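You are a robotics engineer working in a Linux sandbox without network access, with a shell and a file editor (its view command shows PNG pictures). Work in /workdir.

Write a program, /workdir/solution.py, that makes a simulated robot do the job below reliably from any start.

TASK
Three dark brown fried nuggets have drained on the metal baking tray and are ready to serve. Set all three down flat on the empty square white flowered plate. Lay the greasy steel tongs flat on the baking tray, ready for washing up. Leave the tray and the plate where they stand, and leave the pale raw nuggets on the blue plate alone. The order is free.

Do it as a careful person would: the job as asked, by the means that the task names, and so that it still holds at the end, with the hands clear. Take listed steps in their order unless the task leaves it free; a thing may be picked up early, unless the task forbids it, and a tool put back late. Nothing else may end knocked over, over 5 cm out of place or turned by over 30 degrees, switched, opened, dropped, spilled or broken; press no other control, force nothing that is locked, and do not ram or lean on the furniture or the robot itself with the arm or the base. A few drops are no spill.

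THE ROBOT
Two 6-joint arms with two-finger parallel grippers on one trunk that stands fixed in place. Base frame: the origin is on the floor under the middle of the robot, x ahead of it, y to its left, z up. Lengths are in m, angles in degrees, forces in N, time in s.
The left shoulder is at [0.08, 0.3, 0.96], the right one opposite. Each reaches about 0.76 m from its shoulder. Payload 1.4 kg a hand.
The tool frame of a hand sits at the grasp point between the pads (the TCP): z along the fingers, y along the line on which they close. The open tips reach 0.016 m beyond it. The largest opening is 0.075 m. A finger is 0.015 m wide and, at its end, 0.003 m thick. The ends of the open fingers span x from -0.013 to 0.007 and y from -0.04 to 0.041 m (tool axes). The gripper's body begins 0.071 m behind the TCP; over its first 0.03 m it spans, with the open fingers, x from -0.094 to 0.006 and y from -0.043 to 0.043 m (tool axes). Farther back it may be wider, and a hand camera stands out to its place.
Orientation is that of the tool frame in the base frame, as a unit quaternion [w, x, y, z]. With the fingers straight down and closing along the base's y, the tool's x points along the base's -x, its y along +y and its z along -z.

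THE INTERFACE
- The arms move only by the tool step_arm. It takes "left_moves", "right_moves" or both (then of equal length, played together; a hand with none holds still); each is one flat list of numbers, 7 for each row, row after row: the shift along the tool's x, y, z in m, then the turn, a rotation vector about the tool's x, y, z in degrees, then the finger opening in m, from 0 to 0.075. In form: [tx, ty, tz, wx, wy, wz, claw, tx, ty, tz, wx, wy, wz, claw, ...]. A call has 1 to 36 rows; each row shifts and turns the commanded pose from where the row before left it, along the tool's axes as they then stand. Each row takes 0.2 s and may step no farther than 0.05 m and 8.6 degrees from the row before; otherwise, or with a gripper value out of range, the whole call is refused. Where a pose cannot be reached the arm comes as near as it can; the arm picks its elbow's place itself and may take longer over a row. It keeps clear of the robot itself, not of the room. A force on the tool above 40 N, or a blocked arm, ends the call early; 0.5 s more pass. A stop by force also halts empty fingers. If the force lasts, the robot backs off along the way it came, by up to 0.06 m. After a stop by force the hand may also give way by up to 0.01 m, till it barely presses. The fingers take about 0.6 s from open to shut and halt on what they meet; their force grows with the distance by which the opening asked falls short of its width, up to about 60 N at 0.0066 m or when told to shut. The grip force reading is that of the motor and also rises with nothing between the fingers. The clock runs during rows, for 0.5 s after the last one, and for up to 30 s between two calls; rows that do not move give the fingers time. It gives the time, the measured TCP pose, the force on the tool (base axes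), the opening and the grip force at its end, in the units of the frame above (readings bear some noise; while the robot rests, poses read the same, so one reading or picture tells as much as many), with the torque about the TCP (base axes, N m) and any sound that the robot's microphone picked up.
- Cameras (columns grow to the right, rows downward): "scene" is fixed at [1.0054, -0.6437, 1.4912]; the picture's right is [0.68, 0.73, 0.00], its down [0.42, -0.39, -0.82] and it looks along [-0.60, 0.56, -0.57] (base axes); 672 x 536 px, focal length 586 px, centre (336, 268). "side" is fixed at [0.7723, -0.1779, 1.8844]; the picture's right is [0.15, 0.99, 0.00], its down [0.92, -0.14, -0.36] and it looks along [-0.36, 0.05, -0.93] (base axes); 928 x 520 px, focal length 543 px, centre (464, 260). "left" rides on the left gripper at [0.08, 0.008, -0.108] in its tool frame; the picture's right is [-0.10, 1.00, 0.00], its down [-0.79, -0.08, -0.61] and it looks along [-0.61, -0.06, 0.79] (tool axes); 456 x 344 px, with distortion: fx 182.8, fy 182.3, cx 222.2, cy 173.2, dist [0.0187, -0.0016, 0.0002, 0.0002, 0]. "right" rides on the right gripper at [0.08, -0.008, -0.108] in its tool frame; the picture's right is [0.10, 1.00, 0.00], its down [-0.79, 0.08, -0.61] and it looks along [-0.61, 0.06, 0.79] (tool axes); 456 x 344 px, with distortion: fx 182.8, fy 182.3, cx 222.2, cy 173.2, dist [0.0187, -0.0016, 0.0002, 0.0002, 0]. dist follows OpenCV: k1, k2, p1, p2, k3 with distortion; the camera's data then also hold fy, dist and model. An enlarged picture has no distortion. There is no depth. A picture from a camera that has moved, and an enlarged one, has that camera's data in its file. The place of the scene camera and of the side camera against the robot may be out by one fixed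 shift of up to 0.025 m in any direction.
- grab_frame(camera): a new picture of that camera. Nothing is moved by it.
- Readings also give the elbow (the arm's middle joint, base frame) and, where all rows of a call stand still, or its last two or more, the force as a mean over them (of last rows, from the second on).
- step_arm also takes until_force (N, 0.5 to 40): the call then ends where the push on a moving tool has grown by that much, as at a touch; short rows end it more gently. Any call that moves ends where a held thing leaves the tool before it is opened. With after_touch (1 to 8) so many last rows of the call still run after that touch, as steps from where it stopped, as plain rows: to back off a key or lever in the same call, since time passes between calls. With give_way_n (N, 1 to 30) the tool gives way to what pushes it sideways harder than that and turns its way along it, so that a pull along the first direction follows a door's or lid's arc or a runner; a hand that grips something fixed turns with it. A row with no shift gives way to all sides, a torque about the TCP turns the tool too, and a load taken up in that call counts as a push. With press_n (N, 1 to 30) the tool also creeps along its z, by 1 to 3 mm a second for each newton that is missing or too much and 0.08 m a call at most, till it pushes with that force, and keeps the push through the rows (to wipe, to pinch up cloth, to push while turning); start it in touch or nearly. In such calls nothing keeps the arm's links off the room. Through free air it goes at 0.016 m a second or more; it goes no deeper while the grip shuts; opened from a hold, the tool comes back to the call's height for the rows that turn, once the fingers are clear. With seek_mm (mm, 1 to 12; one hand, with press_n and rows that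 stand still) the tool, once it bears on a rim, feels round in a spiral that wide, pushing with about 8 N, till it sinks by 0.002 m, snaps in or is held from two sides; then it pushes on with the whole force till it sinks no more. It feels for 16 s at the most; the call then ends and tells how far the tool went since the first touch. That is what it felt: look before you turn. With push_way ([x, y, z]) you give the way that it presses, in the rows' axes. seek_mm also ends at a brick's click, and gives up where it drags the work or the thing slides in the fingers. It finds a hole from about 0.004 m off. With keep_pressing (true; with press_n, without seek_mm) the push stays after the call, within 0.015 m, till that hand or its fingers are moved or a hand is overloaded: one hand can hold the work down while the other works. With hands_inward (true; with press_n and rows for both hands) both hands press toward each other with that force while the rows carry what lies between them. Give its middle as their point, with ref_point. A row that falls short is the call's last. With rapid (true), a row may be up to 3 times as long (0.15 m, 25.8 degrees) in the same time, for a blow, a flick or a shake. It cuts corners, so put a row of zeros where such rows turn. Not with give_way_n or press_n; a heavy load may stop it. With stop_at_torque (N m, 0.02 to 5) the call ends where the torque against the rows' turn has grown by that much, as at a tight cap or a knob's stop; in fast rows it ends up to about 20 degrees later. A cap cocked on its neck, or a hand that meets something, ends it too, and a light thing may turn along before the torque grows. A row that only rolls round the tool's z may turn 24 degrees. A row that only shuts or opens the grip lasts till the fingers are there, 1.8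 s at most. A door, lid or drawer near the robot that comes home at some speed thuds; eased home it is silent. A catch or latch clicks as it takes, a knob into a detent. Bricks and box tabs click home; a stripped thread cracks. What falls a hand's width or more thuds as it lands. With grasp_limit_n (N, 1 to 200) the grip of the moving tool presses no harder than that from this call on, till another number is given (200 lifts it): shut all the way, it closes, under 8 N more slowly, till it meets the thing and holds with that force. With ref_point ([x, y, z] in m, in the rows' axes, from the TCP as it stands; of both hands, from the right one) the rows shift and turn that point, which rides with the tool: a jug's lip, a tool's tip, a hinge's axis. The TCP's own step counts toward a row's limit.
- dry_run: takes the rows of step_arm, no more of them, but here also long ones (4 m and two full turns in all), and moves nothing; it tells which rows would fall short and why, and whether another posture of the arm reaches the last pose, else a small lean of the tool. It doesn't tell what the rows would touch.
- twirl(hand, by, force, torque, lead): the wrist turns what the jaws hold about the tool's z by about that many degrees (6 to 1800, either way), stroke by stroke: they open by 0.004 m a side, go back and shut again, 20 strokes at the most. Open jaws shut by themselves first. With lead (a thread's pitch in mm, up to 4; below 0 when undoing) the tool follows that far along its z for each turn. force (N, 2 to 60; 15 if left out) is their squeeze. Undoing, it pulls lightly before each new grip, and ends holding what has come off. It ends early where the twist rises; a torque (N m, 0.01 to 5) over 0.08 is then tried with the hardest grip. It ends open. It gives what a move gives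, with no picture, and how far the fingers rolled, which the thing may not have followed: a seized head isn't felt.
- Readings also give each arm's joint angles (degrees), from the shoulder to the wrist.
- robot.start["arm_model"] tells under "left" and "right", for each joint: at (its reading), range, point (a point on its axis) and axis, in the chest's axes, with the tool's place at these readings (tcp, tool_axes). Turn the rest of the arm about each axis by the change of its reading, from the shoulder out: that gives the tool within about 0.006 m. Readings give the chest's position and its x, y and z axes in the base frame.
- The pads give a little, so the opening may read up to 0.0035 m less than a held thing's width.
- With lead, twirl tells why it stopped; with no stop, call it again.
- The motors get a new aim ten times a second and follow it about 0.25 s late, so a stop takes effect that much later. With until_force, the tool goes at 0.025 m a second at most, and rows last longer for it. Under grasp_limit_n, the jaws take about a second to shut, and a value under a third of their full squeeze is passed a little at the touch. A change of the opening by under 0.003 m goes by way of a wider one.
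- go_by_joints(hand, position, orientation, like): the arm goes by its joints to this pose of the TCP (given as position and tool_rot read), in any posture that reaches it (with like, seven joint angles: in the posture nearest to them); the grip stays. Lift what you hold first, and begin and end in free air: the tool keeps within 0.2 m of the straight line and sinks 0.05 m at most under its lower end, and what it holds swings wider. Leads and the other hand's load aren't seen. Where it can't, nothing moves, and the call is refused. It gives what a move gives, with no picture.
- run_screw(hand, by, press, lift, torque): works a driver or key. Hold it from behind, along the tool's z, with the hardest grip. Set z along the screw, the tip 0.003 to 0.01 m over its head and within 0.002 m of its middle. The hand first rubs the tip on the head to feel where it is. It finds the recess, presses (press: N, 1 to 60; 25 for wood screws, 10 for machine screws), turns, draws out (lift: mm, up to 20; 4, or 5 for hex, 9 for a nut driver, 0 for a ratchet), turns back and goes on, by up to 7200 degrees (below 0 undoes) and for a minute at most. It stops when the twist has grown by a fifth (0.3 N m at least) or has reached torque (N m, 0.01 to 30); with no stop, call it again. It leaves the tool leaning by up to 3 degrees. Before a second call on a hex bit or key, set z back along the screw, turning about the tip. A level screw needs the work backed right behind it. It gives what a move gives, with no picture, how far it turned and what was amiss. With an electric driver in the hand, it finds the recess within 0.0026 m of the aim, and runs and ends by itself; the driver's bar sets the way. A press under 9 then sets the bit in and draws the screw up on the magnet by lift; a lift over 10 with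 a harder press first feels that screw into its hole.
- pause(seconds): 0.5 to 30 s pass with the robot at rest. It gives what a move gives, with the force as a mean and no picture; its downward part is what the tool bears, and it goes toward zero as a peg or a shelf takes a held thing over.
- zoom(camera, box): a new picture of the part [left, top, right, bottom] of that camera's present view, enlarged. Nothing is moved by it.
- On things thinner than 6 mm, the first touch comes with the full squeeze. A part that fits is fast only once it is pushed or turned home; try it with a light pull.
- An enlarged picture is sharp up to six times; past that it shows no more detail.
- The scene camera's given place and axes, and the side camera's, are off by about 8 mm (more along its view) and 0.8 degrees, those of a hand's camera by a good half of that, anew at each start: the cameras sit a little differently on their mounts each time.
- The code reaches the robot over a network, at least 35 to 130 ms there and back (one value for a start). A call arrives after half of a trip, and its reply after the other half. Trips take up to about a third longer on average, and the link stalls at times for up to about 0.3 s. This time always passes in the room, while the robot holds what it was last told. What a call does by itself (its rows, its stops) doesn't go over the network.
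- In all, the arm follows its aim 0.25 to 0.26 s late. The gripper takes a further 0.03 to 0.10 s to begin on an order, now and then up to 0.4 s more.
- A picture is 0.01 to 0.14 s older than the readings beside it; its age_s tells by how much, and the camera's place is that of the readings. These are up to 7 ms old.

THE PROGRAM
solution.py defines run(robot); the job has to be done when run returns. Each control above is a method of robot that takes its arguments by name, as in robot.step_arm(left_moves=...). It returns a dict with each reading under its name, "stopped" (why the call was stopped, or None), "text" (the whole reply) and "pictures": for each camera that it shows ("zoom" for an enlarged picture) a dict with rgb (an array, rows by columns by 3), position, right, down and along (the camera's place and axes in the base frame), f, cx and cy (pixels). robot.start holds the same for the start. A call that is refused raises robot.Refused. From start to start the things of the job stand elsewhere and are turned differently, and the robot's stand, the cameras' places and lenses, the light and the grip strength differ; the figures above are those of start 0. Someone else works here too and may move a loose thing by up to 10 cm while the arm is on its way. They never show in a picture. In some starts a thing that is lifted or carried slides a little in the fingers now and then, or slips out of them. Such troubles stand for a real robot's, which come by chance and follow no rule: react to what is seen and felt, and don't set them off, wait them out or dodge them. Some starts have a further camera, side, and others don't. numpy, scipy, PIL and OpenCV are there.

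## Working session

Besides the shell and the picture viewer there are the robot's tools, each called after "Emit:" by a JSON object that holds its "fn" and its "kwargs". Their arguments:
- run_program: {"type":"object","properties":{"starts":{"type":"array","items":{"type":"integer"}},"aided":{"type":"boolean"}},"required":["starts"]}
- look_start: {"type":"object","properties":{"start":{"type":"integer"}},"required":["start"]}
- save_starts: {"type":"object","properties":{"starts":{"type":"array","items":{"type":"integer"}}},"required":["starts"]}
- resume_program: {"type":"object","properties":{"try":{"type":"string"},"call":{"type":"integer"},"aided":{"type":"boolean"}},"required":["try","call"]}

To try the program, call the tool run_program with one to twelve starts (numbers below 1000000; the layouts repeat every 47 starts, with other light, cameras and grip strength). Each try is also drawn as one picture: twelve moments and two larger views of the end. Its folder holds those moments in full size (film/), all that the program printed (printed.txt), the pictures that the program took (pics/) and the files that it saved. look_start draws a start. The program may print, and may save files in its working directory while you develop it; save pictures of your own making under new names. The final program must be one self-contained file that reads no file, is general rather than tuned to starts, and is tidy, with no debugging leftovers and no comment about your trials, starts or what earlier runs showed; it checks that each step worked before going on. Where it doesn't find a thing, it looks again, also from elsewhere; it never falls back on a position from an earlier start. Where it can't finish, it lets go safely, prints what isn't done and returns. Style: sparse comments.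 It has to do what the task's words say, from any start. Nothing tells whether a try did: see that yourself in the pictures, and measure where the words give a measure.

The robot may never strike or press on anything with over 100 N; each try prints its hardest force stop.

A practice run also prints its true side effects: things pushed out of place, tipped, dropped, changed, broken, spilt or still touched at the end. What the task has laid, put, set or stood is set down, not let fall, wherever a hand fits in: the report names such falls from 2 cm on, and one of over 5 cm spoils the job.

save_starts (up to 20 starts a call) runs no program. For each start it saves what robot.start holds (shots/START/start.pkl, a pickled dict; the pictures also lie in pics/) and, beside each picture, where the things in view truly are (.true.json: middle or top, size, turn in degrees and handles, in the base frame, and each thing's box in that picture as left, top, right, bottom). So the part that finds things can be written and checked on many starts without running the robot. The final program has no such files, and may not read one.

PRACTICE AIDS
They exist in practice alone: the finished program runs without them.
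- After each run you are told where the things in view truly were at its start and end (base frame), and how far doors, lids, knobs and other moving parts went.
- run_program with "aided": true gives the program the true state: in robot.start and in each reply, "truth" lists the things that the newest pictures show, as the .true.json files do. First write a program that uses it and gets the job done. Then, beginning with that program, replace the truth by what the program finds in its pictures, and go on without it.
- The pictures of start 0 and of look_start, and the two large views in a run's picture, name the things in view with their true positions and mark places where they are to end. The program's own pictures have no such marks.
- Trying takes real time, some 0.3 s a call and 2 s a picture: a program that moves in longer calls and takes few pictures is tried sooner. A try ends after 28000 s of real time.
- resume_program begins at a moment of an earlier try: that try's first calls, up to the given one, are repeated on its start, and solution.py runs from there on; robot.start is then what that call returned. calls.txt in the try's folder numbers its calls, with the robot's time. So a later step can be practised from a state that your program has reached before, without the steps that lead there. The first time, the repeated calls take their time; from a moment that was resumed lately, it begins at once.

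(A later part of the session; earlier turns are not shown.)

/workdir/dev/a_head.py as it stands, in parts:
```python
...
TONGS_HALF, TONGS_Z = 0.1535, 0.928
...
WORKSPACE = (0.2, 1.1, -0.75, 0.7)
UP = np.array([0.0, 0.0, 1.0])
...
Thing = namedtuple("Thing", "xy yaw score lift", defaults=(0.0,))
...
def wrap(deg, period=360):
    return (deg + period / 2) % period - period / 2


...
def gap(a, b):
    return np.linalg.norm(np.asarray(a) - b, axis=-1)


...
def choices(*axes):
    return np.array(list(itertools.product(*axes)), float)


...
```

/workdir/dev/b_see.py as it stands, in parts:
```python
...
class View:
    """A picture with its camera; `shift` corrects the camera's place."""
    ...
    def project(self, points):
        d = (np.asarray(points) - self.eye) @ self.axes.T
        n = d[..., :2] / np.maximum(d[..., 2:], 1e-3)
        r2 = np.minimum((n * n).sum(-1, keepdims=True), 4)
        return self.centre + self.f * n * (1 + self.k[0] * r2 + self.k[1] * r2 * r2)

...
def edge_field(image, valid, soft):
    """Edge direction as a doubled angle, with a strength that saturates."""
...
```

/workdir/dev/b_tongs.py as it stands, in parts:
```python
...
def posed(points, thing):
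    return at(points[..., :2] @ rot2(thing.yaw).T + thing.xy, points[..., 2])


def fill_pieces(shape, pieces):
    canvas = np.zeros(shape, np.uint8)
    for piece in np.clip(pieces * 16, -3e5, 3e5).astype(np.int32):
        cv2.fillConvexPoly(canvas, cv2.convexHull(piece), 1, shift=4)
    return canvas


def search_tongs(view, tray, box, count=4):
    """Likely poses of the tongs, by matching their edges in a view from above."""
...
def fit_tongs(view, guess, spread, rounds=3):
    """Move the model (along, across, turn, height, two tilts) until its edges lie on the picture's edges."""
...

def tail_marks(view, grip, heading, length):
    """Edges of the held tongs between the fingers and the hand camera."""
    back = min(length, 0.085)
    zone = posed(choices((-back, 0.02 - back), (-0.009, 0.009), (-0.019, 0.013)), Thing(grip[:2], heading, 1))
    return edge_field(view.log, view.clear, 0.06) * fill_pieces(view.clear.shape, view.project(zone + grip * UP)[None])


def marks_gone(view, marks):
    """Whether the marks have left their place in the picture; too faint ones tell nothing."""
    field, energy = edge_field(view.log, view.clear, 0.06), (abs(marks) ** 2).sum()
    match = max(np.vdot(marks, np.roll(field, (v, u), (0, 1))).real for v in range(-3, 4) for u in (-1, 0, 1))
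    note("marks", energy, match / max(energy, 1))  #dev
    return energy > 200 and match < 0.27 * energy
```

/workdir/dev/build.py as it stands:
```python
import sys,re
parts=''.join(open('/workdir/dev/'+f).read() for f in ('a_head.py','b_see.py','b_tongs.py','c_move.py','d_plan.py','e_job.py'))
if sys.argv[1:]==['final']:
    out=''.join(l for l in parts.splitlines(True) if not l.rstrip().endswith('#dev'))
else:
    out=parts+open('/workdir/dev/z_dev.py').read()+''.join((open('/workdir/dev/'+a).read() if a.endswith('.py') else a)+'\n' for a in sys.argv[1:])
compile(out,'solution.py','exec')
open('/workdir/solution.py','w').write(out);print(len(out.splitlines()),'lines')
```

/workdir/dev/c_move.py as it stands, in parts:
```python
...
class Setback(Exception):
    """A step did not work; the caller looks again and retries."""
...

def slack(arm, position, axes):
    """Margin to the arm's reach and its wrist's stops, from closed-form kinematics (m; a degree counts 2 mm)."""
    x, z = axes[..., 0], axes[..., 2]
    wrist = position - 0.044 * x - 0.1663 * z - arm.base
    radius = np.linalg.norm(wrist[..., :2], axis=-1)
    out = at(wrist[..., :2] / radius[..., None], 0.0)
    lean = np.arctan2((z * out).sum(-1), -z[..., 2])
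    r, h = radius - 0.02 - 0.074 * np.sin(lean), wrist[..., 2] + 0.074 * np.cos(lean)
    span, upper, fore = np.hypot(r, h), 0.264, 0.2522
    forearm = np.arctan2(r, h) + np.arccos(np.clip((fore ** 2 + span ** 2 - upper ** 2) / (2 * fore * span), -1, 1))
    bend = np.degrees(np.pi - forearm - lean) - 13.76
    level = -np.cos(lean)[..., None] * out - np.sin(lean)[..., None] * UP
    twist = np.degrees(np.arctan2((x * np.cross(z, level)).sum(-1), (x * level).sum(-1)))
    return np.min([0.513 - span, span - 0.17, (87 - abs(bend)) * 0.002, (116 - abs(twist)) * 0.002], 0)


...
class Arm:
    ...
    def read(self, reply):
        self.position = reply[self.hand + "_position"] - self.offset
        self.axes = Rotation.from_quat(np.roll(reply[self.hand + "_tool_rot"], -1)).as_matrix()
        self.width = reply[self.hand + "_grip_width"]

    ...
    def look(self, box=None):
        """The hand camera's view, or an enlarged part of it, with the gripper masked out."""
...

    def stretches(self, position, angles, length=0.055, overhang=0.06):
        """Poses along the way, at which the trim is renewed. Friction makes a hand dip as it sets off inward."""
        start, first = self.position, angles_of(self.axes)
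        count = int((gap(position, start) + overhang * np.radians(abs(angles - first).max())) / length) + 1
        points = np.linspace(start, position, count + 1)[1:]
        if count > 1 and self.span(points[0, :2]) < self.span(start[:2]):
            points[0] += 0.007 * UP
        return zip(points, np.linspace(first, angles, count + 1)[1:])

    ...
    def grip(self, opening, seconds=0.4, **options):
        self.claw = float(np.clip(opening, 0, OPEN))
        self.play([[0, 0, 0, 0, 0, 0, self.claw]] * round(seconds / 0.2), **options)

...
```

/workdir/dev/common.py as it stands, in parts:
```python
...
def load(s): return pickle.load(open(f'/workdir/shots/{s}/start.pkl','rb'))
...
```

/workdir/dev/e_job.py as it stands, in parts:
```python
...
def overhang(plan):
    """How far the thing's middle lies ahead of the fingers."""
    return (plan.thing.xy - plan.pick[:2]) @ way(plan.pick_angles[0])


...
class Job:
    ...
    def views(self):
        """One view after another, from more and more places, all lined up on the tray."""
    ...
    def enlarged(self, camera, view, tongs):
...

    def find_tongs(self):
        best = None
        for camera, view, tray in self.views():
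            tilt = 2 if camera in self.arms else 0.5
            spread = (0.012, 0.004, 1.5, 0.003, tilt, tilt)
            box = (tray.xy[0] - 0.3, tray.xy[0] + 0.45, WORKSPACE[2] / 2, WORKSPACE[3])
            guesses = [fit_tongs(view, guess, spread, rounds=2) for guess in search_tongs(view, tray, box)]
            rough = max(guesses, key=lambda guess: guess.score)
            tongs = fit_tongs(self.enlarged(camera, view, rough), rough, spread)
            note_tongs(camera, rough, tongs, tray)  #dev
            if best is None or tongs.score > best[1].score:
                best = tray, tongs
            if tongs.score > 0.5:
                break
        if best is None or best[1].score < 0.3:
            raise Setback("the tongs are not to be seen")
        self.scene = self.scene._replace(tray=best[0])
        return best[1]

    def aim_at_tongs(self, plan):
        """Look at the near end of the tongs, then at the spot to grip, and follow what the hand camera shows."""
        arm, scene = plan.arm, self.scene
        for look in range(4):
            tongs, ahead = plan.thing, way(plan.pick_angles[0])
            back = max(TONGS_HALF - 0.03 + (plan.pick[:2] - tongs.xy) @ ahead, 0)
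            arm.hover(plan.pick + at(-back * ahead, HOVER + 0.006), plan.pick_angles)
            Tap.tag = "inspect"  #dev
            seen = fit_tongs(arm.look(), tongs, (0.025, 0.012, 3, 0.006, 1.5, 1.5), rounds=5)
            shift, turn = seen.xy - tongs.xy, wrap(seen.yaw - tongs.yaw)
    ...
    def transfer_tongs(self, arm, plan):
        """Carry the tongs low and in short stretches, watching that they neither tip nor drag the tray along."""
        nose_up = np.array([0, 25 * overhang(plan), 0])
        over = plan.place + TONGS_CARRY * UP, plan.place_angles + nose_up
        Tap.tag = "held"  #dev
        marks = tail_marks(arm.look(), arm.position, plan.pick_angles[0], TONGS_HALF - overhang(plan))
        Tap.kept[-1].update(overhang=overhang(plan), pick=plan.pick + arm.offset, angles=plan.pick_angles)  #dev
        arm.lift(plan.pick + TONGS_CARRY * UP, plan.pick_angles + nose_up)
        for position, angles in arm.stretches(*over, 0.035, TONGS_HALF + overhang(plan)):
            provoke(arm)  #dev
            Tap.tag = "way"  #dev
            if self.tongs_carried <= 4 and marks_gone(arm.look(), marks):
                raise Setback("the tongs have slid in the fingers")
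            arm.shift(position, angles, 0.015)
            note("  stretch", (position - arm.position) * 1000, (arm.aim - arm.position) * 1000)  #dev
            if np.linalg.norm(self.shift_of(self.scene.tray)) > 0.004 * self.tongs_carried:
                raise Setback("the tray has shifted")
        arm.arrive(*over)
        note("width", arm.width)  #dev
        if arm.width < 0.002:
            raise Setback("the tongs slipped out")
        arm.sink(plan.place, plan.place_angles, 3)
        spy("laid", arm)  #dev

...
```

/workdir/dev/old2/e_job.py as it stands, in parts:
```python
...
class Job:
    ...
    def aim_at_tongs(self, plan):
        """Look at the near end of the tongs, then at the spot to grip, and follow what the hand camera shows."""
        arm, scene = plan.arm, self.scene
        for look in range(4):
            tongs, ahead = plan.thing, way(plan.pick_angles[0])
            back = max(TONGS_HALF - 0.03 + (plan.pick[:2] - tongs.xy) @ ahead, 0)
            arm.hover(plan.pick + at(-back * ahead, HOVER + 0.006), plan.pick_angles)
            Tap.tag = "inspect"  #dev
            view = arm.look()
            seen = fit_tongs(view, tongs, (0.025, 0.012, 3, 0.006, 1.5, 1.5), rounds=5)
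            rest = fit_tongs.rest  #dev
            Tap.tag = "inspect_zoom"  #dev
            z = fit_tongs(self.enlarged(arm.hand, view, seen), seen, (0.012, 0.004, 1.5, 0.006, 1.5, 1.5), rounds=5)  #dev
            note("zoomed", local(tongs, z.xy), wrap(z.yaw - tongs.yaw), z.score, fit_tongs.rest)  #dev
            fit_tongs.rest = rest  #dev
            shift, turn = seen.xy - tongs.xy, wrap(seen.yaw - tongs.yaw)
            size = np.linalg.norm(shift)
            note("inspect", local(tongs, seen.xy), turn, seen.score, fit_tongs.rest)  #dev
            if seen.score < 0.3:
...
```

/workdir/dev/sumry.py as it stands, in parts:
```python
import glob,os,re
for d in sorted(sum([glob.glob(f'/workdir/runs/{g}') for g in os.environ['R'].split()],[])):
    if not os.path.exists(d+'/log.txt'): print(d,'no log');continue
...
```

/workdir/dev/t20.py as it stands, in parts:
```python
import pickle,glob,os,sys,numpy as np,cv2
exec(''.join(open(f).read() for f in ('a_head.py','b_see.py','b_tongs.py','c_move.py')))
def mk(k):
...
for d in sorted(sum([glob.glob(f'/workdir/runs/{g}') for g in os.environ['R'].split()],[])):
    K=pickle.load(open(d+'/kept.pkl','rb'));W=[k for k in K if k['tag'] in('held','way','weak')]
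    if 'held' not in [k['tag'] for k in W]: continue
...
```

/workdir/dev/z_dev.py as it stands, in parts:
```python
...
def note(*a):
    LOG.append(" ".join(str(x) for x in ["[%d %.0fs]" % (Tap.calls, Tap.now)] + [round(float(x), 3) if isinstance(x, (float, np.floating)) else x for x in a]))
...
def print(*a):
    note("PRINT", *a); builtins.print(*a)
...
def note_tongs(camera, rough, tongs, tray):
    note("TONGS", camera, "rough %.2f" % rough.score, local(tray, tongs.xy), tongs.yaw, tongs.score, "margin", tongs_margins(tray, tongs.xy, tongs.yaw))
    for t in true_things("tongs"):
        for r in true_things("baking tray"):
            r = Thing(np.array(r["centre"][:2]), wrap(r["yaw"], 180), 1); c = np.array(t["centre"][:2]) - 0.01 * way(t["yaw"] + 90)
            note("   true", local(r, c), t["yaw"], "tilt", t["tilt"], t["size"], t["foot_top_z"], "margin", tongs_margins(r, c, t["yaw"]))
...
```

```bash
cd /workdir/dev; R="026_*" python3 sumry.py; grep -v "settled\|still\|stretch" ../runs/026_start1069/log.txt | cut -c1-190 | sed -n 4,90p
```

```text
026_start1069 
   @7 
   Tside 0.52/0.61 m-228 Pl4.3(-1,46,0) i[-2,4]-2/0.54 Pl4.3(-4,46,0) h[-1,-2]-0/0.41 d[110,-17,6] w8 w8 E44:15 k20 k16 k15 k21 k20 k10 k34 k52 k45 k30 k48 k19 w8 L18 
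   Tside 0.57/0.34 m-35 
   Tscene 0.47/0.43 m-27 V'left'side 
   Tside 0.57/0.35 m-35 V'left'scene 
   Tscene 0.47/0.44 m-19 V'left'left V'right'side 
   Tside 0.56/0.34 m-36 V'right'scene 
   Tscene 0.47/0.43 m-20 V'right'right 
   Tright 0.48/0.54 m-448 Pl31.9(3,55,0) i[-35,-5]-8/0.30 <<the tongs need another grasp>> 
   Tside 0.57/0.35 m-36 
   Tscene 0.47/0.44 m-19 V'left'side 
   Tside 0.57/0.35 m-36 V'left'scene 
   Tscene 0.46/0.44 m-20 V'left'left V'right'side 
   Tside 0.56/0.34 m-37 V'right'scene 
   Tscene 0.46/0.42 m-20 V'right'right 
   Tright 0.53/0.44 m-475 Pr1.4(-40,40,0) i[-2,3]-6/0.18 <<the tongs are not where they were>> 
   Tside 0.57/0.34 m-35 
   Tscene 0.48/0.43 m-14 V'left'side 
   Tside 0.57/0.35 m-36 V'left'scene 
   Tscene 0.47/0.44 m-23 V'left'left V'right'side 
   Tside 0.56/0.34 m-37 V'right'scene 
   Tscene 0.47/0.43 m-19 V'right'right 
   Tright 0.53/0.43 m-474 Pr1.4(-41,40,0) i[-2,-6]-2/0.35 Pr1.9(-43,37,4) h[-4,7]2/0.50 d[50,-17,-4] w17 w17 E2673:53 k54 k42 k37 k34 k30 k27 k24 W80 W97 W85 L13 <<the tongs have slid in the fingers>> 
   Tside 0.52/0.35 m-38 
   Tscene 0.40/0.29 m-11 V'left'side 
   Tside 0.53/0.35 m-38 V'left'scene 
   Tscene 0.41/0.29 m-9 V'left'left V'right'side 
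   Tside 0.52/0.35 m-38 V'right'scene 
   Tscene 0.42/0.26 m-11 V'right'right 
   Tright 0.54/0.37 m-466 <<no grasp reaches the tongs>> 
   Tside 0.53/0.35 m-38 
   Tscene 0.41/0.29 m-10 V'left'side 
   Tside 0.52/0.35 m-38 V'left'scene 
   Tscene 0.49/0.40 m-8 V'left'left V'right'side 
   Tside 0.53/0.35 m-38 V'right'scene 
   Tscene 0.41/0.29 m-9 V'right'right 
   Tright 0.54/0.48 m-475 <<no grasp reaches the tongs>> 
   Tside 0.52/0.35 m-38 
   Tscene 0.40/0.28 m-10 V'left'side 
   Tside 0.52/0.35 m-38 V'left'scene 
   Tscene 0.41/0.28 m-10 V'left'left V'right'side 
   Tside 0.52/0.35 m-38 V'right'scene 
   Tscene 0.41/0.26 m-10 V'right'right 
   Tright 0.52/0.44 m-475 <<False>> END cpu 300.464
026_start38 
   @7 
   Tside 0.53/0.69 m-228 Pl16.8(19,49,-12) i[16,-8]-1/0.54 Pl26.3(14,52,-8) h[0,2]-0/0.41 d[104,61,-8] w15 w15 E99:69 k70 k70 k70 k50 k28 k24 k29 k68 k10 k34 k39 w15 L15 
   Tside 0.62/0.68 m25 <<True>> END cpu 22.945
026_start5 
   @7 
   Tside 0.55/0.55 m-198 Pl2.3(-4,43,0) i[-11,9]0/0.58 Pl2.8(-3,43,0) h[4,-3]-1/0.55 d[76,-8,-13] w10 w10 E313:87 k87 k85 k83 k76 k14 W44 W73 W60 W61 L9 <<the tongs have slid in the fingers>> 
   Tside 0.60/0.55 m-199 Pl2.8(-5,43,0) i[5,1]-0/0.59 Pl2.8(-5,43,0) h[-2,-3]0/0.58 d[79,-13,-14] w10 w10 E360:73 k71 k68 k69 k63 k56 k68 k68 k51 k47 w10 L18 
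   Tside 0.62/0.56 m14 <<True>> END cpu 39.466
026_start86 
   @7 
   Tside 0.61/0.64 m-181 Pl1.4(18,40,0) i[20,-7]-1/0.63 Pl1.8(17,40,0) h[3,4]-0/0.60 d[42,28,-14] w13 w13 E2008:80 k82 k77 k65 k67 k17 W54 W62 W69 W53 L13 REACH <<the tongs have slid in the fingers>> 
   Tside 0.61/0.63 m-182 Pl1.9(18,40,0) i[-1,-1]-1/0.64 Pl1.9(18,40,0) h[9,3]-0/0.59 d[44,27,-13] w13 w13 E1970:75 k70 k65 k60 k60 k59 k54 k48 k47 k46 w13 L18 
   Tside 0.68/0.60 m-25 Pl2.3(-38,43,0) i[3,-22]1/0.48 Pl2.0(-38,43,0) h[2,4]0/0.51 d[47,-27,-11] w13 w13 E1341:76 k64 k57 k52 w13 L18 REACH 
   Tside 0.66/0.60 m5 <<True>> END cpu 51.039
026_start974 
   @7 
   Tside 0.49/0.55 m-190 Pl2.0(7,40,0) i[16,-5]-3/0.69 Pl2.1(4,43,0) h[8,6]0/0.53 d[50,15,-3] w13 w13 E2058:88 k84 k80 k74 k73 k13 W34 W68 W53 W58 L14 <<the tongs have slid in the fingers>> 
   Tside 0.49/0.55 m-187 Pl2.1(6,43,0) i[-3,-3]-3/0.69 Pl2.0(2,43,0) h[7,3]0/0.52 d[52,13,-3] w13 w13 E2220:83 k80 k76 k73 k71 k66 k58 k56 k52 k47 w13 L18 
   Tside 0.64/0.65 m20 <<True>> END cpu 39.346
[7 11s] SCENE tray [ 0.59  -0.116] 0.05 0.563 plate [ 0.598 -0.396] 0.467 0.561 offset [array([0., 0., 0.]), array([0., 0., 0.])]
[7 11s]    nuggets on plate frame [(array([-0.114,  0.232]), -83, 0.93), (array([-0.014,  0.262]), -85, 0.91), (array([-0.093,  0.329]), -89, 0.91)]
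[7 11s]    true [(array([-0.115,  0.23 ]), 0.934, -90.0, 0), (array([-0.095,  0.33 ]), 0.933, -90.0, 0), (array([-0.015,  0.26 ]), 0.933, -90.0, 0)]
[8 11s] view [] side Thing(xy=array([ 0.59 , -0.116]), yaw=0.1293412238894312, score=0.5687991976737976, lift=0.0)
[9 11s] TONGS side rough 0.52 [0.18  0.314] 178.589 0.611 margin [-0.156 -0.228  0.203  0.409]
[9 11s] PLAN left 4.256 pick [0.656 0.201 0.931] [-1.411 46.     0.   ] skew 0 place [ 0.492 -0.081  0.935] [-23.871  46.      0.   ] grip at 0.112
[13 27s] inspect [-0.002  0.004] -2.447 0.54 [-0.012 -3.128  0.745]
[13 27s] PLAN left 4.316 pick [0.657 0.206 0.931] [-3.858 46.     0.   ] skew 0 place [ 0.494 -0.076  0.935] [-26.318  46.      0.   ] grip at 0.112
[19 35s] hover [-0.001 -0.002] -0.002 0.405 -0.002 [-0.011 -1.413 -0.365]
[26 44s]   spy down true - read TCP [109.7 -17.    6.3] yaw 179.0 tilt 1 z [0.91, 0.945]
[27 47s] width 0.008
[28 48s] width 0.008
[32 52s] marks 44.012 0.146
[35 53s] marks 44.012 0.205
[38 55s] marks 44.012 0.159
[41 57s] marks 44.012 0.152
[44 58s] marks 44.012 0.214
[48 63s] provoked 0.008
[49 63s] marks 44.012 0.203
[52 64s] marks 44.012 0.095
[55 66s] marks 44.012 0.34
[57 68s] anew [0.001 0.   ] 0.44
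[58 68s] marks 44.012 0.519
[60 70s] anew [0.    0.001] 0.438
[61 70s] marks 44.012 0.451
[64 72s] marks 44.012 0.295
[67 74s] marks 44.012 0.479
[70 75s] marks 44.012 0.189
[72 77s] width 0.008
[77 83s]   spy laid true - read TCP [  3.9  26.9 -15.9] yaw -88.0 tilt 0 z [0.918, 0.948]
[82 93s] view [] side Thing(xy=array([ 0.59 , -0.116]), yaw=0.08704681636871803, score=0.5099117159843445, lift=0.0)
[83 93s] TONGS side rough 0.57 [-0.021 -0.048] 139.991 0.343 margin [ 0.075  0.046  0.022 -0.035]
[84 93s] view [] scene Thing(xy=array([ 0.587, -0.117]), yaw=-0.5238729780010788, score=0.4606485068798065, lift=0.0)
[85 93s] TONGS scene rough 0.47 [-0.014 -0.04 ] 140.178 0.435 margin [ 0.069  0.038  0.029 -0.027]
[88 112s] view ['left'] side Thing(xy=array([ 0.59 , -0.116]), yaw=0.19405996971148307, score=0.5115193724632263, lift=0.0)
[89 112s] TONGS side rough 0.57 [-0.02  -0.048] 139.999 0.351 margin [ 0.075  0.046  0.022 -0.035]
[90 112s] view ['left'] scene Thing(xy=array([ 0.59 , -0.116]), yaw=-0.5186277998158648, score=0.4622049331665039, lift=0.0)
[91 112s] TONGS scene rough 0.47 [-0.023 -0.032] 139.89 0.439 margin [ 0.078  0.03   0.02  -0.019]
[92 112s] view ['left'] left Thing(xy=array([0.562, 0.271]), yaw=86.08002981222633, score=0.31563357727423086, lift=0.0)
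[96 139s] view ['right'] side Thing(xy=array([ 0.59 , -0.116]), yaw=0.21569532509378397, score=0.5199859738349915, lift=0.0)
[97 139s] TONGS side rough 0.56 [-0.02  -0.048] 139.87 0.34 margin [ 0.075  0.046  0.023 -0.036]
[97 139s]    true [-0.018 -0.04 ] 140.0 tilt 30 [0.307, 0.036, 0.03] [0.918, 0.963] margin [ 0.072  0.038  0.025 -0.028]
[98 139s] view ['right'] scene Thing(xy=array([ 0.59 , -0.116]), yaw=-0.4517917988155479, score=0.46054527163505554, lift=0.0)
[99 139s] TONGS scene rough 0.47 [-0.023 -0.032] 140.15 0.428 margin [ 0.077  0.031  0.02  -0.02 ]
[99 139s]    true [-0.018 -0.04 ] 140.0 tilt 30 [0.307, 0.036, 0.03] [0.918, 0.963] margin [ 0.072  0.038  0.025 -0.028]
[100 139s] view ['right'] right Thing(xy=array([ 0.597, -0.137]), yaw=-2.4719991946511954, score=0.2928099948688444, lift=0.0)
[101 139s] TONGS right rough 0.48 [0.251 0.546] -177.21 0.54 margin [-0.227 -0.448  0.273  0.629]
[101 139s]    true [-0.018 -0.04 ] 140.0 tilt 30 [0.307, 0.036, 0.03] [0.918, 0.963] margin [ 0.072  0.038  0.025 -0.028]
[101 139s] PLAN left 31.916 pick [0.705 0.424 0.93 ] [ 2.79 55.    0.  ] skew 0 place [ 0.472 -0.071  0.934] [-23.913  55.      0.   ] grip at 0.135
[105 164s] inspect [-0.035 -0.005] -7.861 0.302 [ 0.    -0.033 -0.754]
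[105 164s] PLAN none
[105 164s] PRINT Setback: the tongs need another grasp
[109 177s] view [] side Thing(xy=array([ 0.59 , -0.117]), yaw=0.3122221943331316, score=0.5142741799354553, lift=0.0)
[110 177s] TONGS side rough 0.57 [-0.02  -0.048] 139.995 0.348 margin [ 0.076  0.046  0.023 -0.036]
[111 177s] view [] scene Thing(xy=array([ 0.59 , -0.117]), yaw=-0.4478257328654833, score=0.46218353509902954, lift=0.0)
[112 177s] TONGS scene rough 0.47 [-0.022 -0.032] 140.009 0.44 margin [ 0.078  0.029  0.021 -0.019]
[115 197s] view ['left'] side Thing(xy=array([ 0.59 , -0.117]), yaw=0.23404365777106534, score=0.5141895413398743, lift=0.0)
[116 197s] TONGS side rough 0.57 [-0.02  -0.048] 139.927 0.346 margin [ 0.076  0.045  0.023 -0.036]
[117 197s] view ['left'] scene Thing(xy=array([ 0.59 , -0.116]), yaw=-0.4170207862101813, score=0.45777931809425354, lift=0.0)
[118 197s] TONGS scene rough 0.46 [-0.022 -0.032] 140.045 0.436 margin [ 0.077  0.03   0.021 -0.02 ]
[119 197s] view ['left'] left Thing(xy=array([0.543, 0.234]), yaw=86.4565717888585, score=0.36295967922707106, lift=0.0)
[123 224s] view ['right'] side Thing(xy=array([ 0.591, -0.116]), yaw=0.1338727093030261, score=0.5344663262367249, lift=0.0)
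[124 224s] TONGS side rough 0.56 [-0.021 -0.049] 139.786 0.34 margin [ 0.076  0.046  0.023 -0.037]
[124 224s]    true [-0.018 -0.04 ] 140.0 tilt 30 [0.307, 0.036, 0.03] [0.918, 0.963] margin [ 0.072  0.038  0.025 -0.028]
[125 224s] view ['right'] scene Thing(xy=array([ 0.59 , -0.117]), yaw=-0.4173177582499773, score=0.46058836579322815, lift=0.0)
[126 224s] TONGS scene rough 0.46 [-0.022 -0.032] 140.049 0.424 margin [ 0.077  0.03   0.021 -0.02 ]
[126 224s]    true [-0.018 -0.04 ] 140.0 tilt 30 [0.307, 0.036, 0.03] [0.918, 0.963] margin [ 0.072  0.038  0.025 -0.028]
[127 224s] view ['right'] right Thing(xy=array([ 0.598, -0.136]), yaw=-2.331614305443209, score=0.2859458669143565, lift=0.0)
[128 224s] TONGS right rough 0.53 [0.273 0.53 ] 14.006 0.437 margin [-0.252 -0.475  0.3    0.603]
[128 224s]    true [-0.018 -0.04 ] 140.0 tilt 30 [0.307, 0.036, 0.03] [0.918, 0.963] margin [ 0.072  0.038  0.025 -0.028]
[128 224s] PLAN right 1.36 pick [ 0.533 -0.119  0.936] [-39.991  40.      0.   ] skew 0 place [ 0.554 -0.125  0.936] [24.312 40.     0.   ] grip at 0.045
[132 254s] inspect [-0.002  0.003] -5.985 0.178 [ 0.005 -3.583 -0.795]
[132 254s] PRINT Setback: the tongs are not where they were
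[135 260s] view [] side Thing(xy=array([ 0.59 , -0.117]), yaw=0.20893351483209338, score=0.5087540745735168, lift=0.0)
[136 260s] TONGS side rough 0.57 [-0.021 -0.048] 140.039 0.342 margin [ 0.076  0.046  0.022 -0.035]
[137 260s] view [] scene Thing(xy=array([ 0.59 , -0.117]), yaw=-0.40186006805218133, score=0.46095818281173706, lift=0.0)
[138 260s] TONGS scene rough 0.48 [-0.027 -0.027] 140.431 0.435 margin [ 0.082  0.026  0.015 -0.014]
[141 282s] view ['left'] side Thing(xy=array([ 0.59 , -0.117]), yaw=0.18887134338796407, score=0.5159691572189331, lift=0.0)
[142 282s] TONGS side rough 0.57 [-0.021 -0.048] 139.97 0.351 margin [ 0.076  0.046  0.022 -0.036]
[143 282s] view ['left'] scene Thing(xy=array([ 0.59 , -0.117]), yaw=-0.3915324307218346, score=0.4646729528903961, lift=0.0)
[144 282s] TONGS scene rough 0.47 [-0.022 -0.033] 139.007 0.444 margin [ 0.079  0.029  0.022 -0.023]
[145 282s] view ['left'] left Thing(xy=array([0.545, 0.266]), yaw=85.28123825969311, score=0.291908656346037, lift=0.0)
[149 311s] view ['right'] side Thing(xy=array([ 0.59 , -0.117]), yaw=0.20542369354842505, score=0.5185607671737671, lift=0.0)
[150 311s] TONGS side rough 0.56 [-0.02  -0.049] 139.817 0.342 margin [ 0.075  0.046  0.023 -0.037]
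[150 311s]    true [-0.018 -0.04 ] 140.0 tilt 30 [0.307, 0.036, 0.03] [0.918, 0.963] margin [ 0.072  0.038  0.025 -0.028]
[151 311s] view ['right'] scene Thing(xy=array([ 0.59 , -0.116]), yaw=-0.39367281071469096, score=0.46455147862434387, lift=0.0)
[152 311s] TONGS scene rough 0.47 [-0.023 -0.032] 140.059 0.428 margin [ 0.078  0.03   0.02  -0.019]
```

View /workdir/runs/026_start1069/film.png

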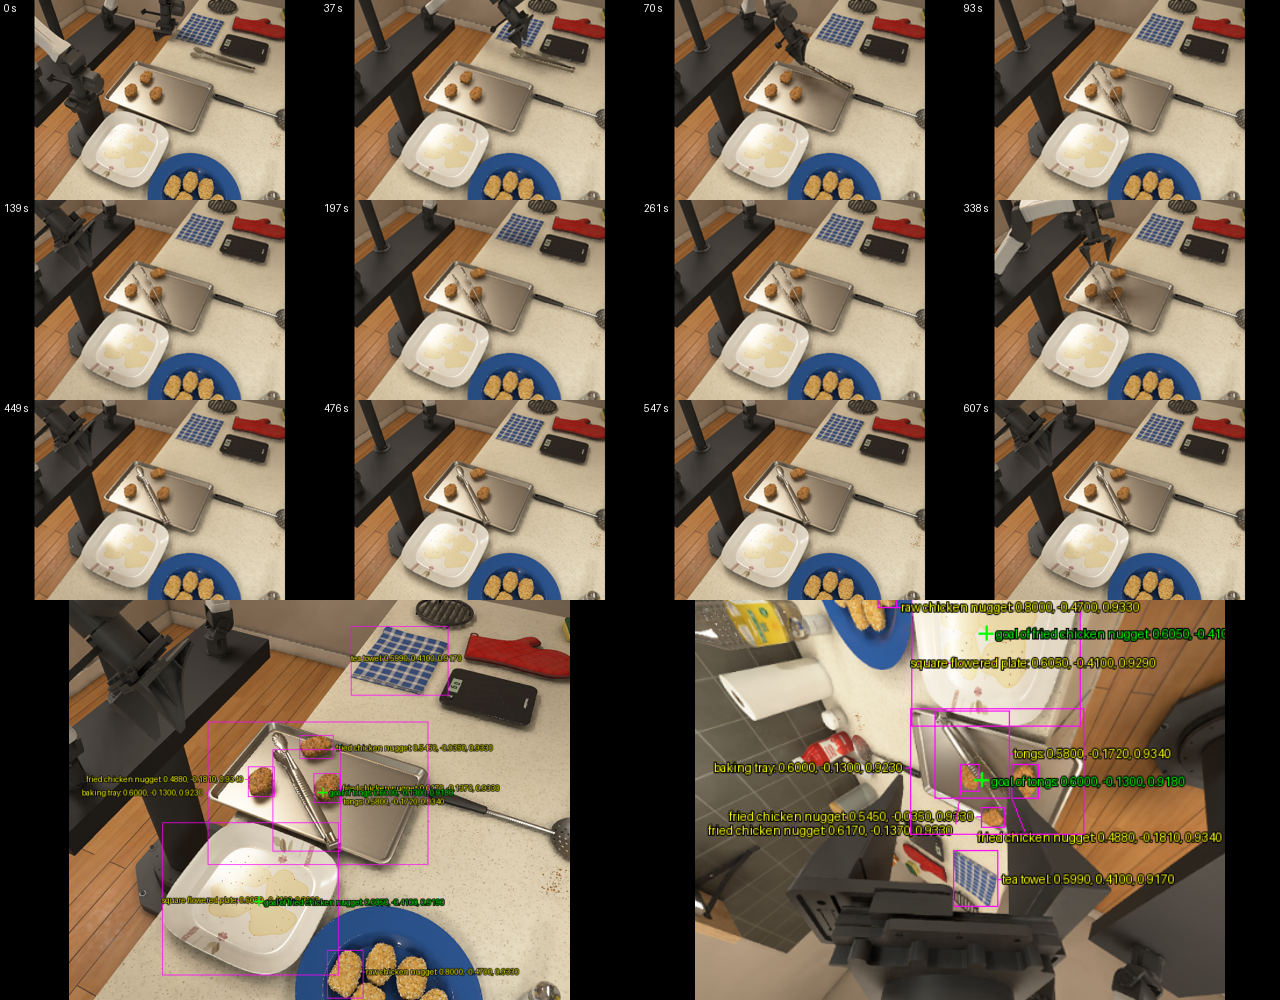

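```bash
cd /workdir/dev; cat > t21.py <<'EOF'
import pickle,glob,os,sys,numpy as np,cv2
exec(''.join(open(f).read() for f in ('a_head.py','b_see.py','b_tongs.py','c_move.py')))
def mk(k):
    v=View(k['pic'],k['shift']);v.clear=k['clear'];return v
def best(ref,f): return max(np.vdot(ref,np.roll(f,(v,u),(0,1))).real for v in range(-3,4) for u in (-1,0,1))
for d in sorted(sum([glob.glob(f'/workdir/runs/{g}') for g in os.environ['R'].split()],[])):
    K=pickle.load(open(d+'/kept.pkl','rb'));on=False;o=''
    for k in K:
        if k['tag']=='held':
            v=mk(k);m0=tail_marks(v,k['position'],k['angles'][0],TONGS_HALF-k['overhang']);E=(abs(m0)**2).sum()
            prev=edge_field(v.log,v.clear,.06);w=abs(m0)**2;run=m0;on=True;hand=k['hand']
            o+='\n'+d[14:].ljust(14)+'E%.0f '%E
        elif on and k['tag'] in('way','weak') and k['hand']==hand and k['width']<.03:
            t=([t for t in k['truth'] or [] if t['name']=='tongs'] or [dict(tilt=-1)])[0]
            v=mk(k);f=edge_field(v.log,v.clear,.06)
            a=best(m0,f)/E;b=best(w*prev,f)/(w*abs(prev)**2).sum();c=best(run,f)/(abs(run)**2).sum()
            o+=' t%d:%.0f/%.0f/%.0f'%(t['tilt'],100*a,100*b,100*c);prev=f;run=(run+f*abs(m0))/2
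    print(o,end='')
EOF
R="024_* 025_* 026_*" python3 t21.py
```

```text
024_start1069 E50  t2:12/22/12 t2:24/114/57 t2:16/65/82 t2:33/49/95 t2:24/17/92 t2:10/49/117 t2:71/7/78 t2:66/83/377 t2:70/74/314 t12:71/75/273
024_start1117 E1944  t1:73/74/73 t1:70/87/97 t1:65/88/106 t1:60/84/106 t1:55/73/95 t1:55/77/110 t1:55/95/133 t1:55/92/129 t1:54/87/123 t1:54/97/134 t14:11/7/11
024_start38   E117  t8:54/70/54 t8:55/99/100 t8:54/73/105 t8:68/64/130 t9:65/84/126 t9:62/66/112 t9:62/97/155 t13:38/46/70
024_start5    E354  t2:83/88/83 t2:80/96/110 t2:69/86/108 t2:82/88/127 t2:54/59/89 t2:47/46/89 t3:46/57/115 t3:41/59/128 t3:44/97/211 t12:-3/7/39
024_start86   E1972  t8:12/10/12 t8:13/87/63 t8:12/83/112 t8:11/82/127 t9:9/71/109 t9:8/87/131 t9:7/92/152 t9:8/92/152 t13:6/19/34
024_start974  E2221  t1:90/94/90 t17:-0/-0/-0 t16:3/39/6 t16:7/57/89 t15:4/62/119 t15:4/81/143
025_start86   E1996  t2:81/84/81 t1:78/88/101 t0:74/85/108 t1:69/82/110 t2:68/88/117 t1:65/88/121 t2:60/79/106 t2:66/86/120 t3:61/83/113 t2:59/89/124
025_start974  E1997  t2:90/94/90 t3:86/94/104 t3:82/95/112 t2:76/90/110 t2:76/94/118 t2:71/89/112 t2:63/85/108 t2:61/93/120 t1:58/91/120 t2:54/88/116
026_start1069 E44  t2:15/26/15 t3:21/100/51 t2:16/77/93 t2:15/95/143 t2:21/107/196 t2:20/90/168 t2:10/23/56 t2:34/6/125 t2:52/34/183 t2:45/73/222 t3:29/68/183 t3:48/77/200 t2:19/18/43
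026_start1069 E2673  t91:53/61/53 t90:54/78/80 t91:42/70/81 t92:37/79/99 t93:34/80/104 t92:30/77/102 t93:27/74/98 t93:24/78/103 t93:23/70/94 t91:32/60/85 t91:42/65/89
026_start38   E99  t9:69/79/69 t8:70/101/115 t9:70/97/135 t9:71/98/144 t9:49/72/110 t14:28/41/60 t13:24/62/88 t13:29/61/120 t11:67/60/104 t11:10/9/19 t11:34/53/114 t11:39/75/197
026_start5    E313  t2:87/93/87 t1:87/98/117 t1:85/97/130 t2:83/97/136 t2:76/93/132 t14:13/7/16 t8:12/64/101 t6:6/29/75 t7:-1/2/5 t7:-1/43/18
026_start5    E360  t1:73/84/73 t2:71/97/102 t1:68/94/118 t2:69/98/128 t2:63/91/121 t2:56/83/115 t2:68/85/130 t2:68/79/129 t2:51/80/116 t2:47/44/76
026_start86   E2008  t1:80/81/80 t1:82/94/106 t0:77/87/106 t1:65/80/100 t1:67/93/117 t12:17/14/22 t8:17/92/63 t7:18/89/116 t6:22/95/143 t7:22/89/139
026_start86   E1970  t3:75/78/75 t1:70/85/95 t1:65/88/109 t2:60/82/109 t2:60/88/120 t2:59/82/115 t2:53/76/110 t2:49/70/104 t2:47/93/126 t2:46/85/119
026_start86   E1341  t2:76/72/76 t3:64/83/98 t2:57/77/110 t2:52/65/115
026_start974  E2058  t2:88/93/88 t3:84/92/103 t3:80/95/112 t2:74/91/111 t2:73/94/118 t11:13/14/18 t10:1/41/31 t7:1/34/57 t8:0/24/62 t8:1/72/119
026_start974  E2220  t2:83/88/83 t3:80/92/102 t3:76/95/112 t3:73/92/113 t2:71/93/118 t2:66/88/111 t2:58/88/111 t2:56/92/120 t2:51/91/121 t2:47/85/112
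```

```bash
cd /workdir/dev; python3 - <<'EOF'
s=open('b_tongs.py').read()
s=s[:s.index('def tail_marks')]+'''def tail_marks(view, grip, heading, length):
    """Weights on the edges of the held tongs between the fingers and the hand camera."""
    back = min(length, 0.085)
    zone = posed(choices((-back, 0.02 - back), (-0.009, 0.009), (-0.019, 0.013)), Thing(grip[:2], heading, 1))
    zone = fill_pieces(view.clear.shape, view.project(zone + grip * UP)[None])
    return zone * abs(edge_field(view.log, view.clear, 0.06)) ** 2


def marks_jumped(marks, before, after):
    """Whether the marked edges changed their place between two views; too faint ones tell nothing."""
    old, new = (edge_field(view.log, view.clear, 0.06) for view in (before, after))
    match = max(np.vdot(marks * old, np.roll(new, (v, u), (0, 1))).real for v in range(-3, 4) for u in (-1, 0, 1))
    note("marks", marks.sum(), match / max((marks * abs(old) ** 2).sum(), 1))  #dev
    return marks.sum() > 200 and match < 0.28 * (marks * abs(old) ** 2).sum()
'''
open('b_tongs.py','w').write(s)
s=open('e_job.py').read()
s=s.replace('''        marks = tail_marks(arm.look(), arm.position, plan.pick_angles[0], TONGS_HALF - overhang(plan))
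''','''        view = arm.look()
        marks = tail_marks(view, arm.position, plan.pick_angles[0], TONGS_HALF - overhang(plan))
''').replace('''            if self.tongs_carried <= 4 and marks_gone(arm.look(), marks):
''','''            before, view = view, arm.look()
            if self.tongs_carried <= 4 and marks_jumped(marks, before, view):
''')
a=s.index('    def find_tongs(self):'); b=s.index('    def aim_at_tongs')
s=s[:a]+'''    def find_tongs(self):
        """The most credible sighting: one from a fixed camera counts more, as does one that another camera shares."""
        def credit(sighting):
            camera, _, tongs = sighting
            shared = any(other != camera and gap(t.xy, tongs.xy) < 0.03 and abs(wrap(t.yaw - tongs.yaw)) < 6
                         for other, _, t in sightings)
            return tongs.score + 0.15 * shared - 0.15 * (camera in self.arms)

        sightings = []
        for camera, view, tray in self.views():
            tilt = 2 if camera in self.arms else 0.5
            spread = (0.012, 0.004, 1.5, 0.003, tilt, tilt)
            box = (tray.xy[0] - 0.3, tray.xy[0] + 0.45, WORKSPACE[2] / 2, WORKSPACE[3])
            guesses = [fit_tongs(view, guess, spread, rounds=2) for guess in search_tongs(view, tray, box)]
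            rough = max(guesses, key=lambda guess: guess.score)
            tongs = fit_tongs(self.enlarged(camera, view, rough), rough, spread)
            note_tongs(camera, rough, tongs, tray)  #dev
            if tongs.score > 0.3:
                sightings.append((camera, tray, tongs))
            if any(credit(sighting) > 0.5 for sighting in sightings):
                break
        if not sightings:
            raise Setback("the tongs are not to be seen")
        _, tray, tongs = max(sightings, key=credit)
        self.scene = self.scene._replace(tray=tray)
        return tongs

'''+s[b:]
open('e_job.py','w').write(s)
EOF
python3 build.py SPY=True "PROVOKE={1:2}"; awk 'length>120 && !/#dev/' *.py | head
```

```text
1453 lines
parts=''.join(open('/workdir/dev/'+f).read() for f in ('a_head.py','b_see.py','b_tongs.py','c_move.py','d_plan.py','e_job.py'))
    out=parts+open('/workdir/dev/z_dev.py').read()+''.join((open('/workdir/dev/'+a).read() if a.endswith('.py') else a)+'\n' for a in sys.argv[1:])
        m=re.search(r'tilt (\S+) .* margin \[(.*?)\]',t[-1]); o+=' tongs t%s m%.0f'%(m[1],1000*min(map(float,m[2].split())))
    print(o,'setbacks',sum('Setback' in l for l in L),'plans',max(float(re.search(r'PLAN \w+ (\S+)',l)[1]) for l in L if re.search(r'PLAN (left|right)',l)))
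    pl0=find_plate(v,tr);pl,q3=snap(v,pl0,plate_edges(),0.01,(.006,.006,3,.003,.1,.1));t1=time.time();DEBUG.clear();ns=find_nuggets(v,around(tr.xy,0.3))
    t=get(T,'baking tray')[0];p=get(T,'square flowered plate')[0];N=np.array([n['centre'][:2] for n in get(T,'fried chicken nugget')])
    if len(en)!=3 or len(ns)!=3 or max(abs(np.array(e[:2])).max() for e in en)>0.008 or max(abs(e[2]) for e in en)>25: print('nug',s,cam,np.array(en).round(3).tolist(),len(ns))
    if abs(e[:2]).max()>0.015 or abs(e[2])>3 or tg.score<0.4: print(s,cam,e,'vis %.2f'%x[0],[err(g).round(2).tolist() for g in f])
    T=truth(s);return Scene(ARMS,th(get(T,'baking tray')[0]),th(get(T,'square flowered plate')[0]),[th(t) for t in get(T,'fried chicken nugget')])
        d=rng.normal(0,.008,2);sc=Scene(ARMS,sc.tray._replace(xy=sc.tray.xy+d),sc.plate._replace(xy=sc.plate.xy+d),[n._replace(xy=n.xy+d,yaw=wrap(n.yaw+rng.normal(0,6),180)) for n in sc.nuggets])
```

Emit:
{"fn": "run_program", "kwargs": {"starts": [1069,38,40,5], "aided": true}}

```text
start 1069: the program ran to its end; ended at 241 s after 194 calls; force stops 0; side effects: fried nugget was dropped, not set down; fried chicken nugget was let fall 6 cm into its place; picture: runs/027_start1069/film.png
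truly, at the start (base frame, m): fried chicken nugget middle [0.49, -0.18, 0.934], turned -90.0 degrees; nugget plate top [0.605, -0.41, 0.919], turned -90.0 degrees; fried chicken nugget middle [0.51, -0.08, 0.933], turned -90.0 degrees; fried chicken nugget middle [0.59, -0.15, 0.933], turned -90.0 degrees; tongs middle [0.778, 0.173, 0.928], turned 179.0 degrees; baking sheet top [0.6, -0.13, 0.918], turned 0.0 degrees; tea towel middle [0.599, 0.41, 0.917]; square flowered plate middle [0.605, -0.41, 0.929], turned -90.0 degrees; baking tray middle [0.6, -0.13, 0.923], turned 0.0 degrees; kitchen scale tare button middle [0.769, 0.275, 0.933], slid to -0.0 (shut 0.0, open 0.002); left cupboard door middle [0.522, 0.145, 0.513], turned to 0.0 degrees (shut 0.0, open 108.0); right cupboard door middle [0.522, -0.311, 0.513], turned to 0.0 degrees (shut 0.0, open 108.0)
truly, at the end (base frame, m): fried chicken nugget middle [0.631, -0.45, 0.935], turned 178.0 degrees; nugget plate top [0.605, -0.41, 0.919], turned -90.0 degrees; fried chicken nugget middle [0.562, -0.404, 0.934], turned -138.0 degrees; fried chicken nugget middle [0.618, -0.374, 0.931], turned 159.0 degrees; tongs middle [0.6, -0.166, 0.932], turned 155.0 degrees; baking sheet top [0.6, -0.13, 0.918], turned 0.0 degrees; tea towel middle [0.599, 0.41, 0.917]; square flowered plate middle [0.605, -0.41, 0.929], turned -90.0 degrees
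truly, parts that move: kitchen scale tare button slides from 0 (shut) to 2 (open) mm: -0 at the start, -0 to -0 on the way, -0 at the end; left cupboard door turns from 0 (shut) to 108 (open) degrees: 0 at the start, 0 to 0 on the way, 0 at the end; right cupboard door turns from 0 (shut) to 108 (open) degrees: 0 at the start, 0 to 0 on the way, 0 at the end
Setback: the right hand was stopped: stopped in row 3 (right hand): the held thing left the tool; the commanded pose is now the measured one
Done: the nuggets are on the plate and the tongs on the tray.

start 38: the program ran to its end; ended at 396 s after 315 calls; force stops 0; side effects: none; picture: runs/027_start38/film.png
truly, at the start (base frame, m): fried chicken nugget middle [0.54, -0.18, 0.934], turned -90.0 degrees; nugget plate top [0.655, -0.41, 0.919], turned -90.0 degrees; fried chicken nugget middle [0.56, -0.08, 0.933], turned -90.0 degrees; fried chicken nugget middle [0.64, -0.15, 0.933], turned -90.0 degrees; tongs middle [0.766, 0.139, 0.928], turned 24.0 degrees; baking sheet top [0.65, -0.13, 0.918], turned 0.0 degrees; tea towel middle [0.649, 0.41, 0.917]; square flowered plate middle [0.655, -0.41, 0.929], turned -90.0 degrees; baking tray middle [0.65, -0.13, 0.923], turned 0.0 degrees; kitchen scale tare button middle [0.819, 0.275, 0.933], slid to -0.0 (shut 0.0, open 0.002); left cupboard door middle [0.572, 0.145, 0.513], turned to 0.0 degrees (shut 0.0, open 108.0)
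truly, at the end (base frame, m): fried chicken nugget middle [0.637, -0.459, 0.935], turned -165.0 degrees; nugget plate top [0.655, -0.41, 0.919], turned -90.0 degrees; fried chicken nugget middle [0.677, -0.353, 0.934], turned -173.0 degrees; fried chicken nugget middle [0.589, -0.404, 0.934], turned -142.0 degrees; tongs middle [0.645, -0.14, 0.932], turned -31.0 degrees; baking sheet top [0.642, -0.153, 0.918], turned -6.0 degrees; tea towel middle [0.649, 0.41, 0.917]; square flowered plate middle [0.655, -0.41, 0.929], turned -90.0 degrees
truly, parts that move: kitchen scale tare button slides from 0 (shut) to 2 (open) mm: -0 at the start, -0 to -0 on the way, -0 at the end; left cupboard door turns from 0 (shut) to 108 (open) degrees: 0 at the start, 0 to 0 on the way, 0 at the end; right cupboard door turns from 0 (shut) to 108 (open) degrees: 0 at the start, 0 to 0 on the way, 0 at the end
Setback: the right hand was stopped: stopped in row 3 (right hand): the held thing left the tool; the commanded pose is now the measured one
Setback: the fingers did not get hold of the nugget
Setback: the tray has shifted
Done: the nuggets are on the plate and the tongs on the tray.

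start 40: the program ran to its end; ended at 320 s after 277 calls; force stops 0; side effects: none; picture: runs/027_start40/film.png
truly, at the start (base frame, m): fried chicken nugget middle [0.49, -0.23, 0.934], turned -90.0 degrees; nugget plate top [0.605, -0.46, 0.919], turned -90.0 degrees; fried chicken nugget middle [0.51, -0.13, 0.933], turned -90.0 degrees; fried chicken nugget middle [0.59, -0.2, 0.933], turned -90.0 degrees; tongs middle [0.793, 0.063, 0.928], turned -175.0 degrees; baking sheet top [0.6, -0.18, 0.918], turned 0.0 degrees; tea towel middle [0.599, 0.36, 0.917]; baking tray middle [0.6, -0.18, 0.923], turned 0.0 degrees; square flowered plate middle [0.605, -0.46, 0.929], turned -90.0 degrees; kitchen scale tare button middle [0.769, 0.225, 0.933], slid to -0.0 (shut 0.0, open 0.002); right cupboard door middle [0.522, -0.361, 0.513], turned to 0.0 degrees (shut 0.0, open 108.0); trivet middle [0.64, 0.67, 0.923], turned -90.0 degrees; left cupboard door middle [0.522, 0.095, 0.513], turned to 0.0 degrees (shut 0.0, open 108.0)
truly, at the end (base frame, m): fried chicken nugget middle [0.609, -0.504, 0.935], turned -28.0 degrees; nugget plate top [0.605, -0.46, 0.919], turned -90.0 degrees; fried chicken nugget middle [0.571, -0.426, 0.934], turned -154.0 degrees; fried chicken nugget middle [0.651, -0.428, 0.934], turned -161.0 degrees; tongs middle [0.553, -0.214, 0.932], turned 150.0 degrees; baking sheet top [0.553, -0.192, 0.918], turned -6.0 degrees; square flowered plate middle [0.605, -0.46, 0.929], turned -90.0 degrees; tea towel middle [0.599, 0.36, 0.917]; trivet middle [0.64, 0.67, 0.923], turned -90.0 degrees
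truly, parts that move: kitchen scale tare button slides from 0 (shut) to 2 (open) mm: -0 at the start, -0 to -0 on the way, -0 at the end; right cupboard door turns from 0 (shut) to 108 (open) degrees: 0 at the start, 0 to 0 on the way, 0 at the end; left cupboard door turns from 0 (shut) to 108 (open) degrees: 0 at the start, 0 to 0 on the way, 0 at the end
Setback: the tray has shifted
Done: the nuggets are on the plate and the tongs on the tray.

start 5: the program ran to its end; ended at 293 s after 227 calls; force stops 0; side effects: none; picture: runs/027_start5/film.png
truly, at the start (base frame, m): fried chicken nugget middle [0.49, -0.13, 0.934], turned -90.0 degrees; nugget plate top [0.605, -0.36, 0.919], turned -90.0 degrees; fried chicken nugget middle [0.51, -0.03, 0.933], turned -90.0 degrees; fried chicken nugget middle [0.59, -0.1, 0.933], turned -90.0 degrees; tongs middle [0.623, 0.19, 0.928], turned 177.0 degrees; baking sheet top [0.6, -0.08, 0.918], turned 0.0 degrees; square flowered plate middle [0.605, -0.36, 0.929], turned -90.0 degrees; tea towel middle [0.599, 0.46, 0.917]; baking tray middle [0.6, -0.08, 0.923], turned 0.0 degrees; right cupboard door middle [0.522, -0.261, 0.513], turned to 0.0 degrees (shut 0.0, open 108.0); left cupboard door middle [0.522, 0.195, 0.513], turned to 0.0 degrees (shut 0.0, open 108.0)
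truly, at the end (base frame, m): fried chicken nugget middle [0.645, -0.387, 0.935], turned 176.0 degrees; nugget plate top [0.605, -0.358, 0.919], turned -90.0 degrees; fried chicken nugget middle [0.567, -0.392, 0.934], turned -126.0 degrees; fried chicken nugget middle [0.594, -0.315, 0.934], turned -103.0 degrees; tongs middle [0.601, -0.099, 0.932], turned 155.0 degrees; baking sheet top [0.6, -0.08, 0.918], turned 0.0 degrees; tea towel middle [0.599, 0.46, 0.917]; square flowered plate middle [0.605, -0.358, 0.929], turned -90.0 degrees
truly, parts that move: right cupboard door turns from 0 (shut) to 108 (open) degrees: 0 at the start, 0 to 0 on the way, 0 at the end; left cupboard door turns from 0 (shut) to 108 (open) degrees: 0 at the start, 0 to 0 on the way, 0 at the end; kitchen scale tare button slides from 0 (shut) to 2 (open) mm: -0 at the start, -0 to -0 on the way, -0 at the end
Setback: the tongs have slid in the fingers
Done: the nuggets are on the plate and the tongs on the tray.
```

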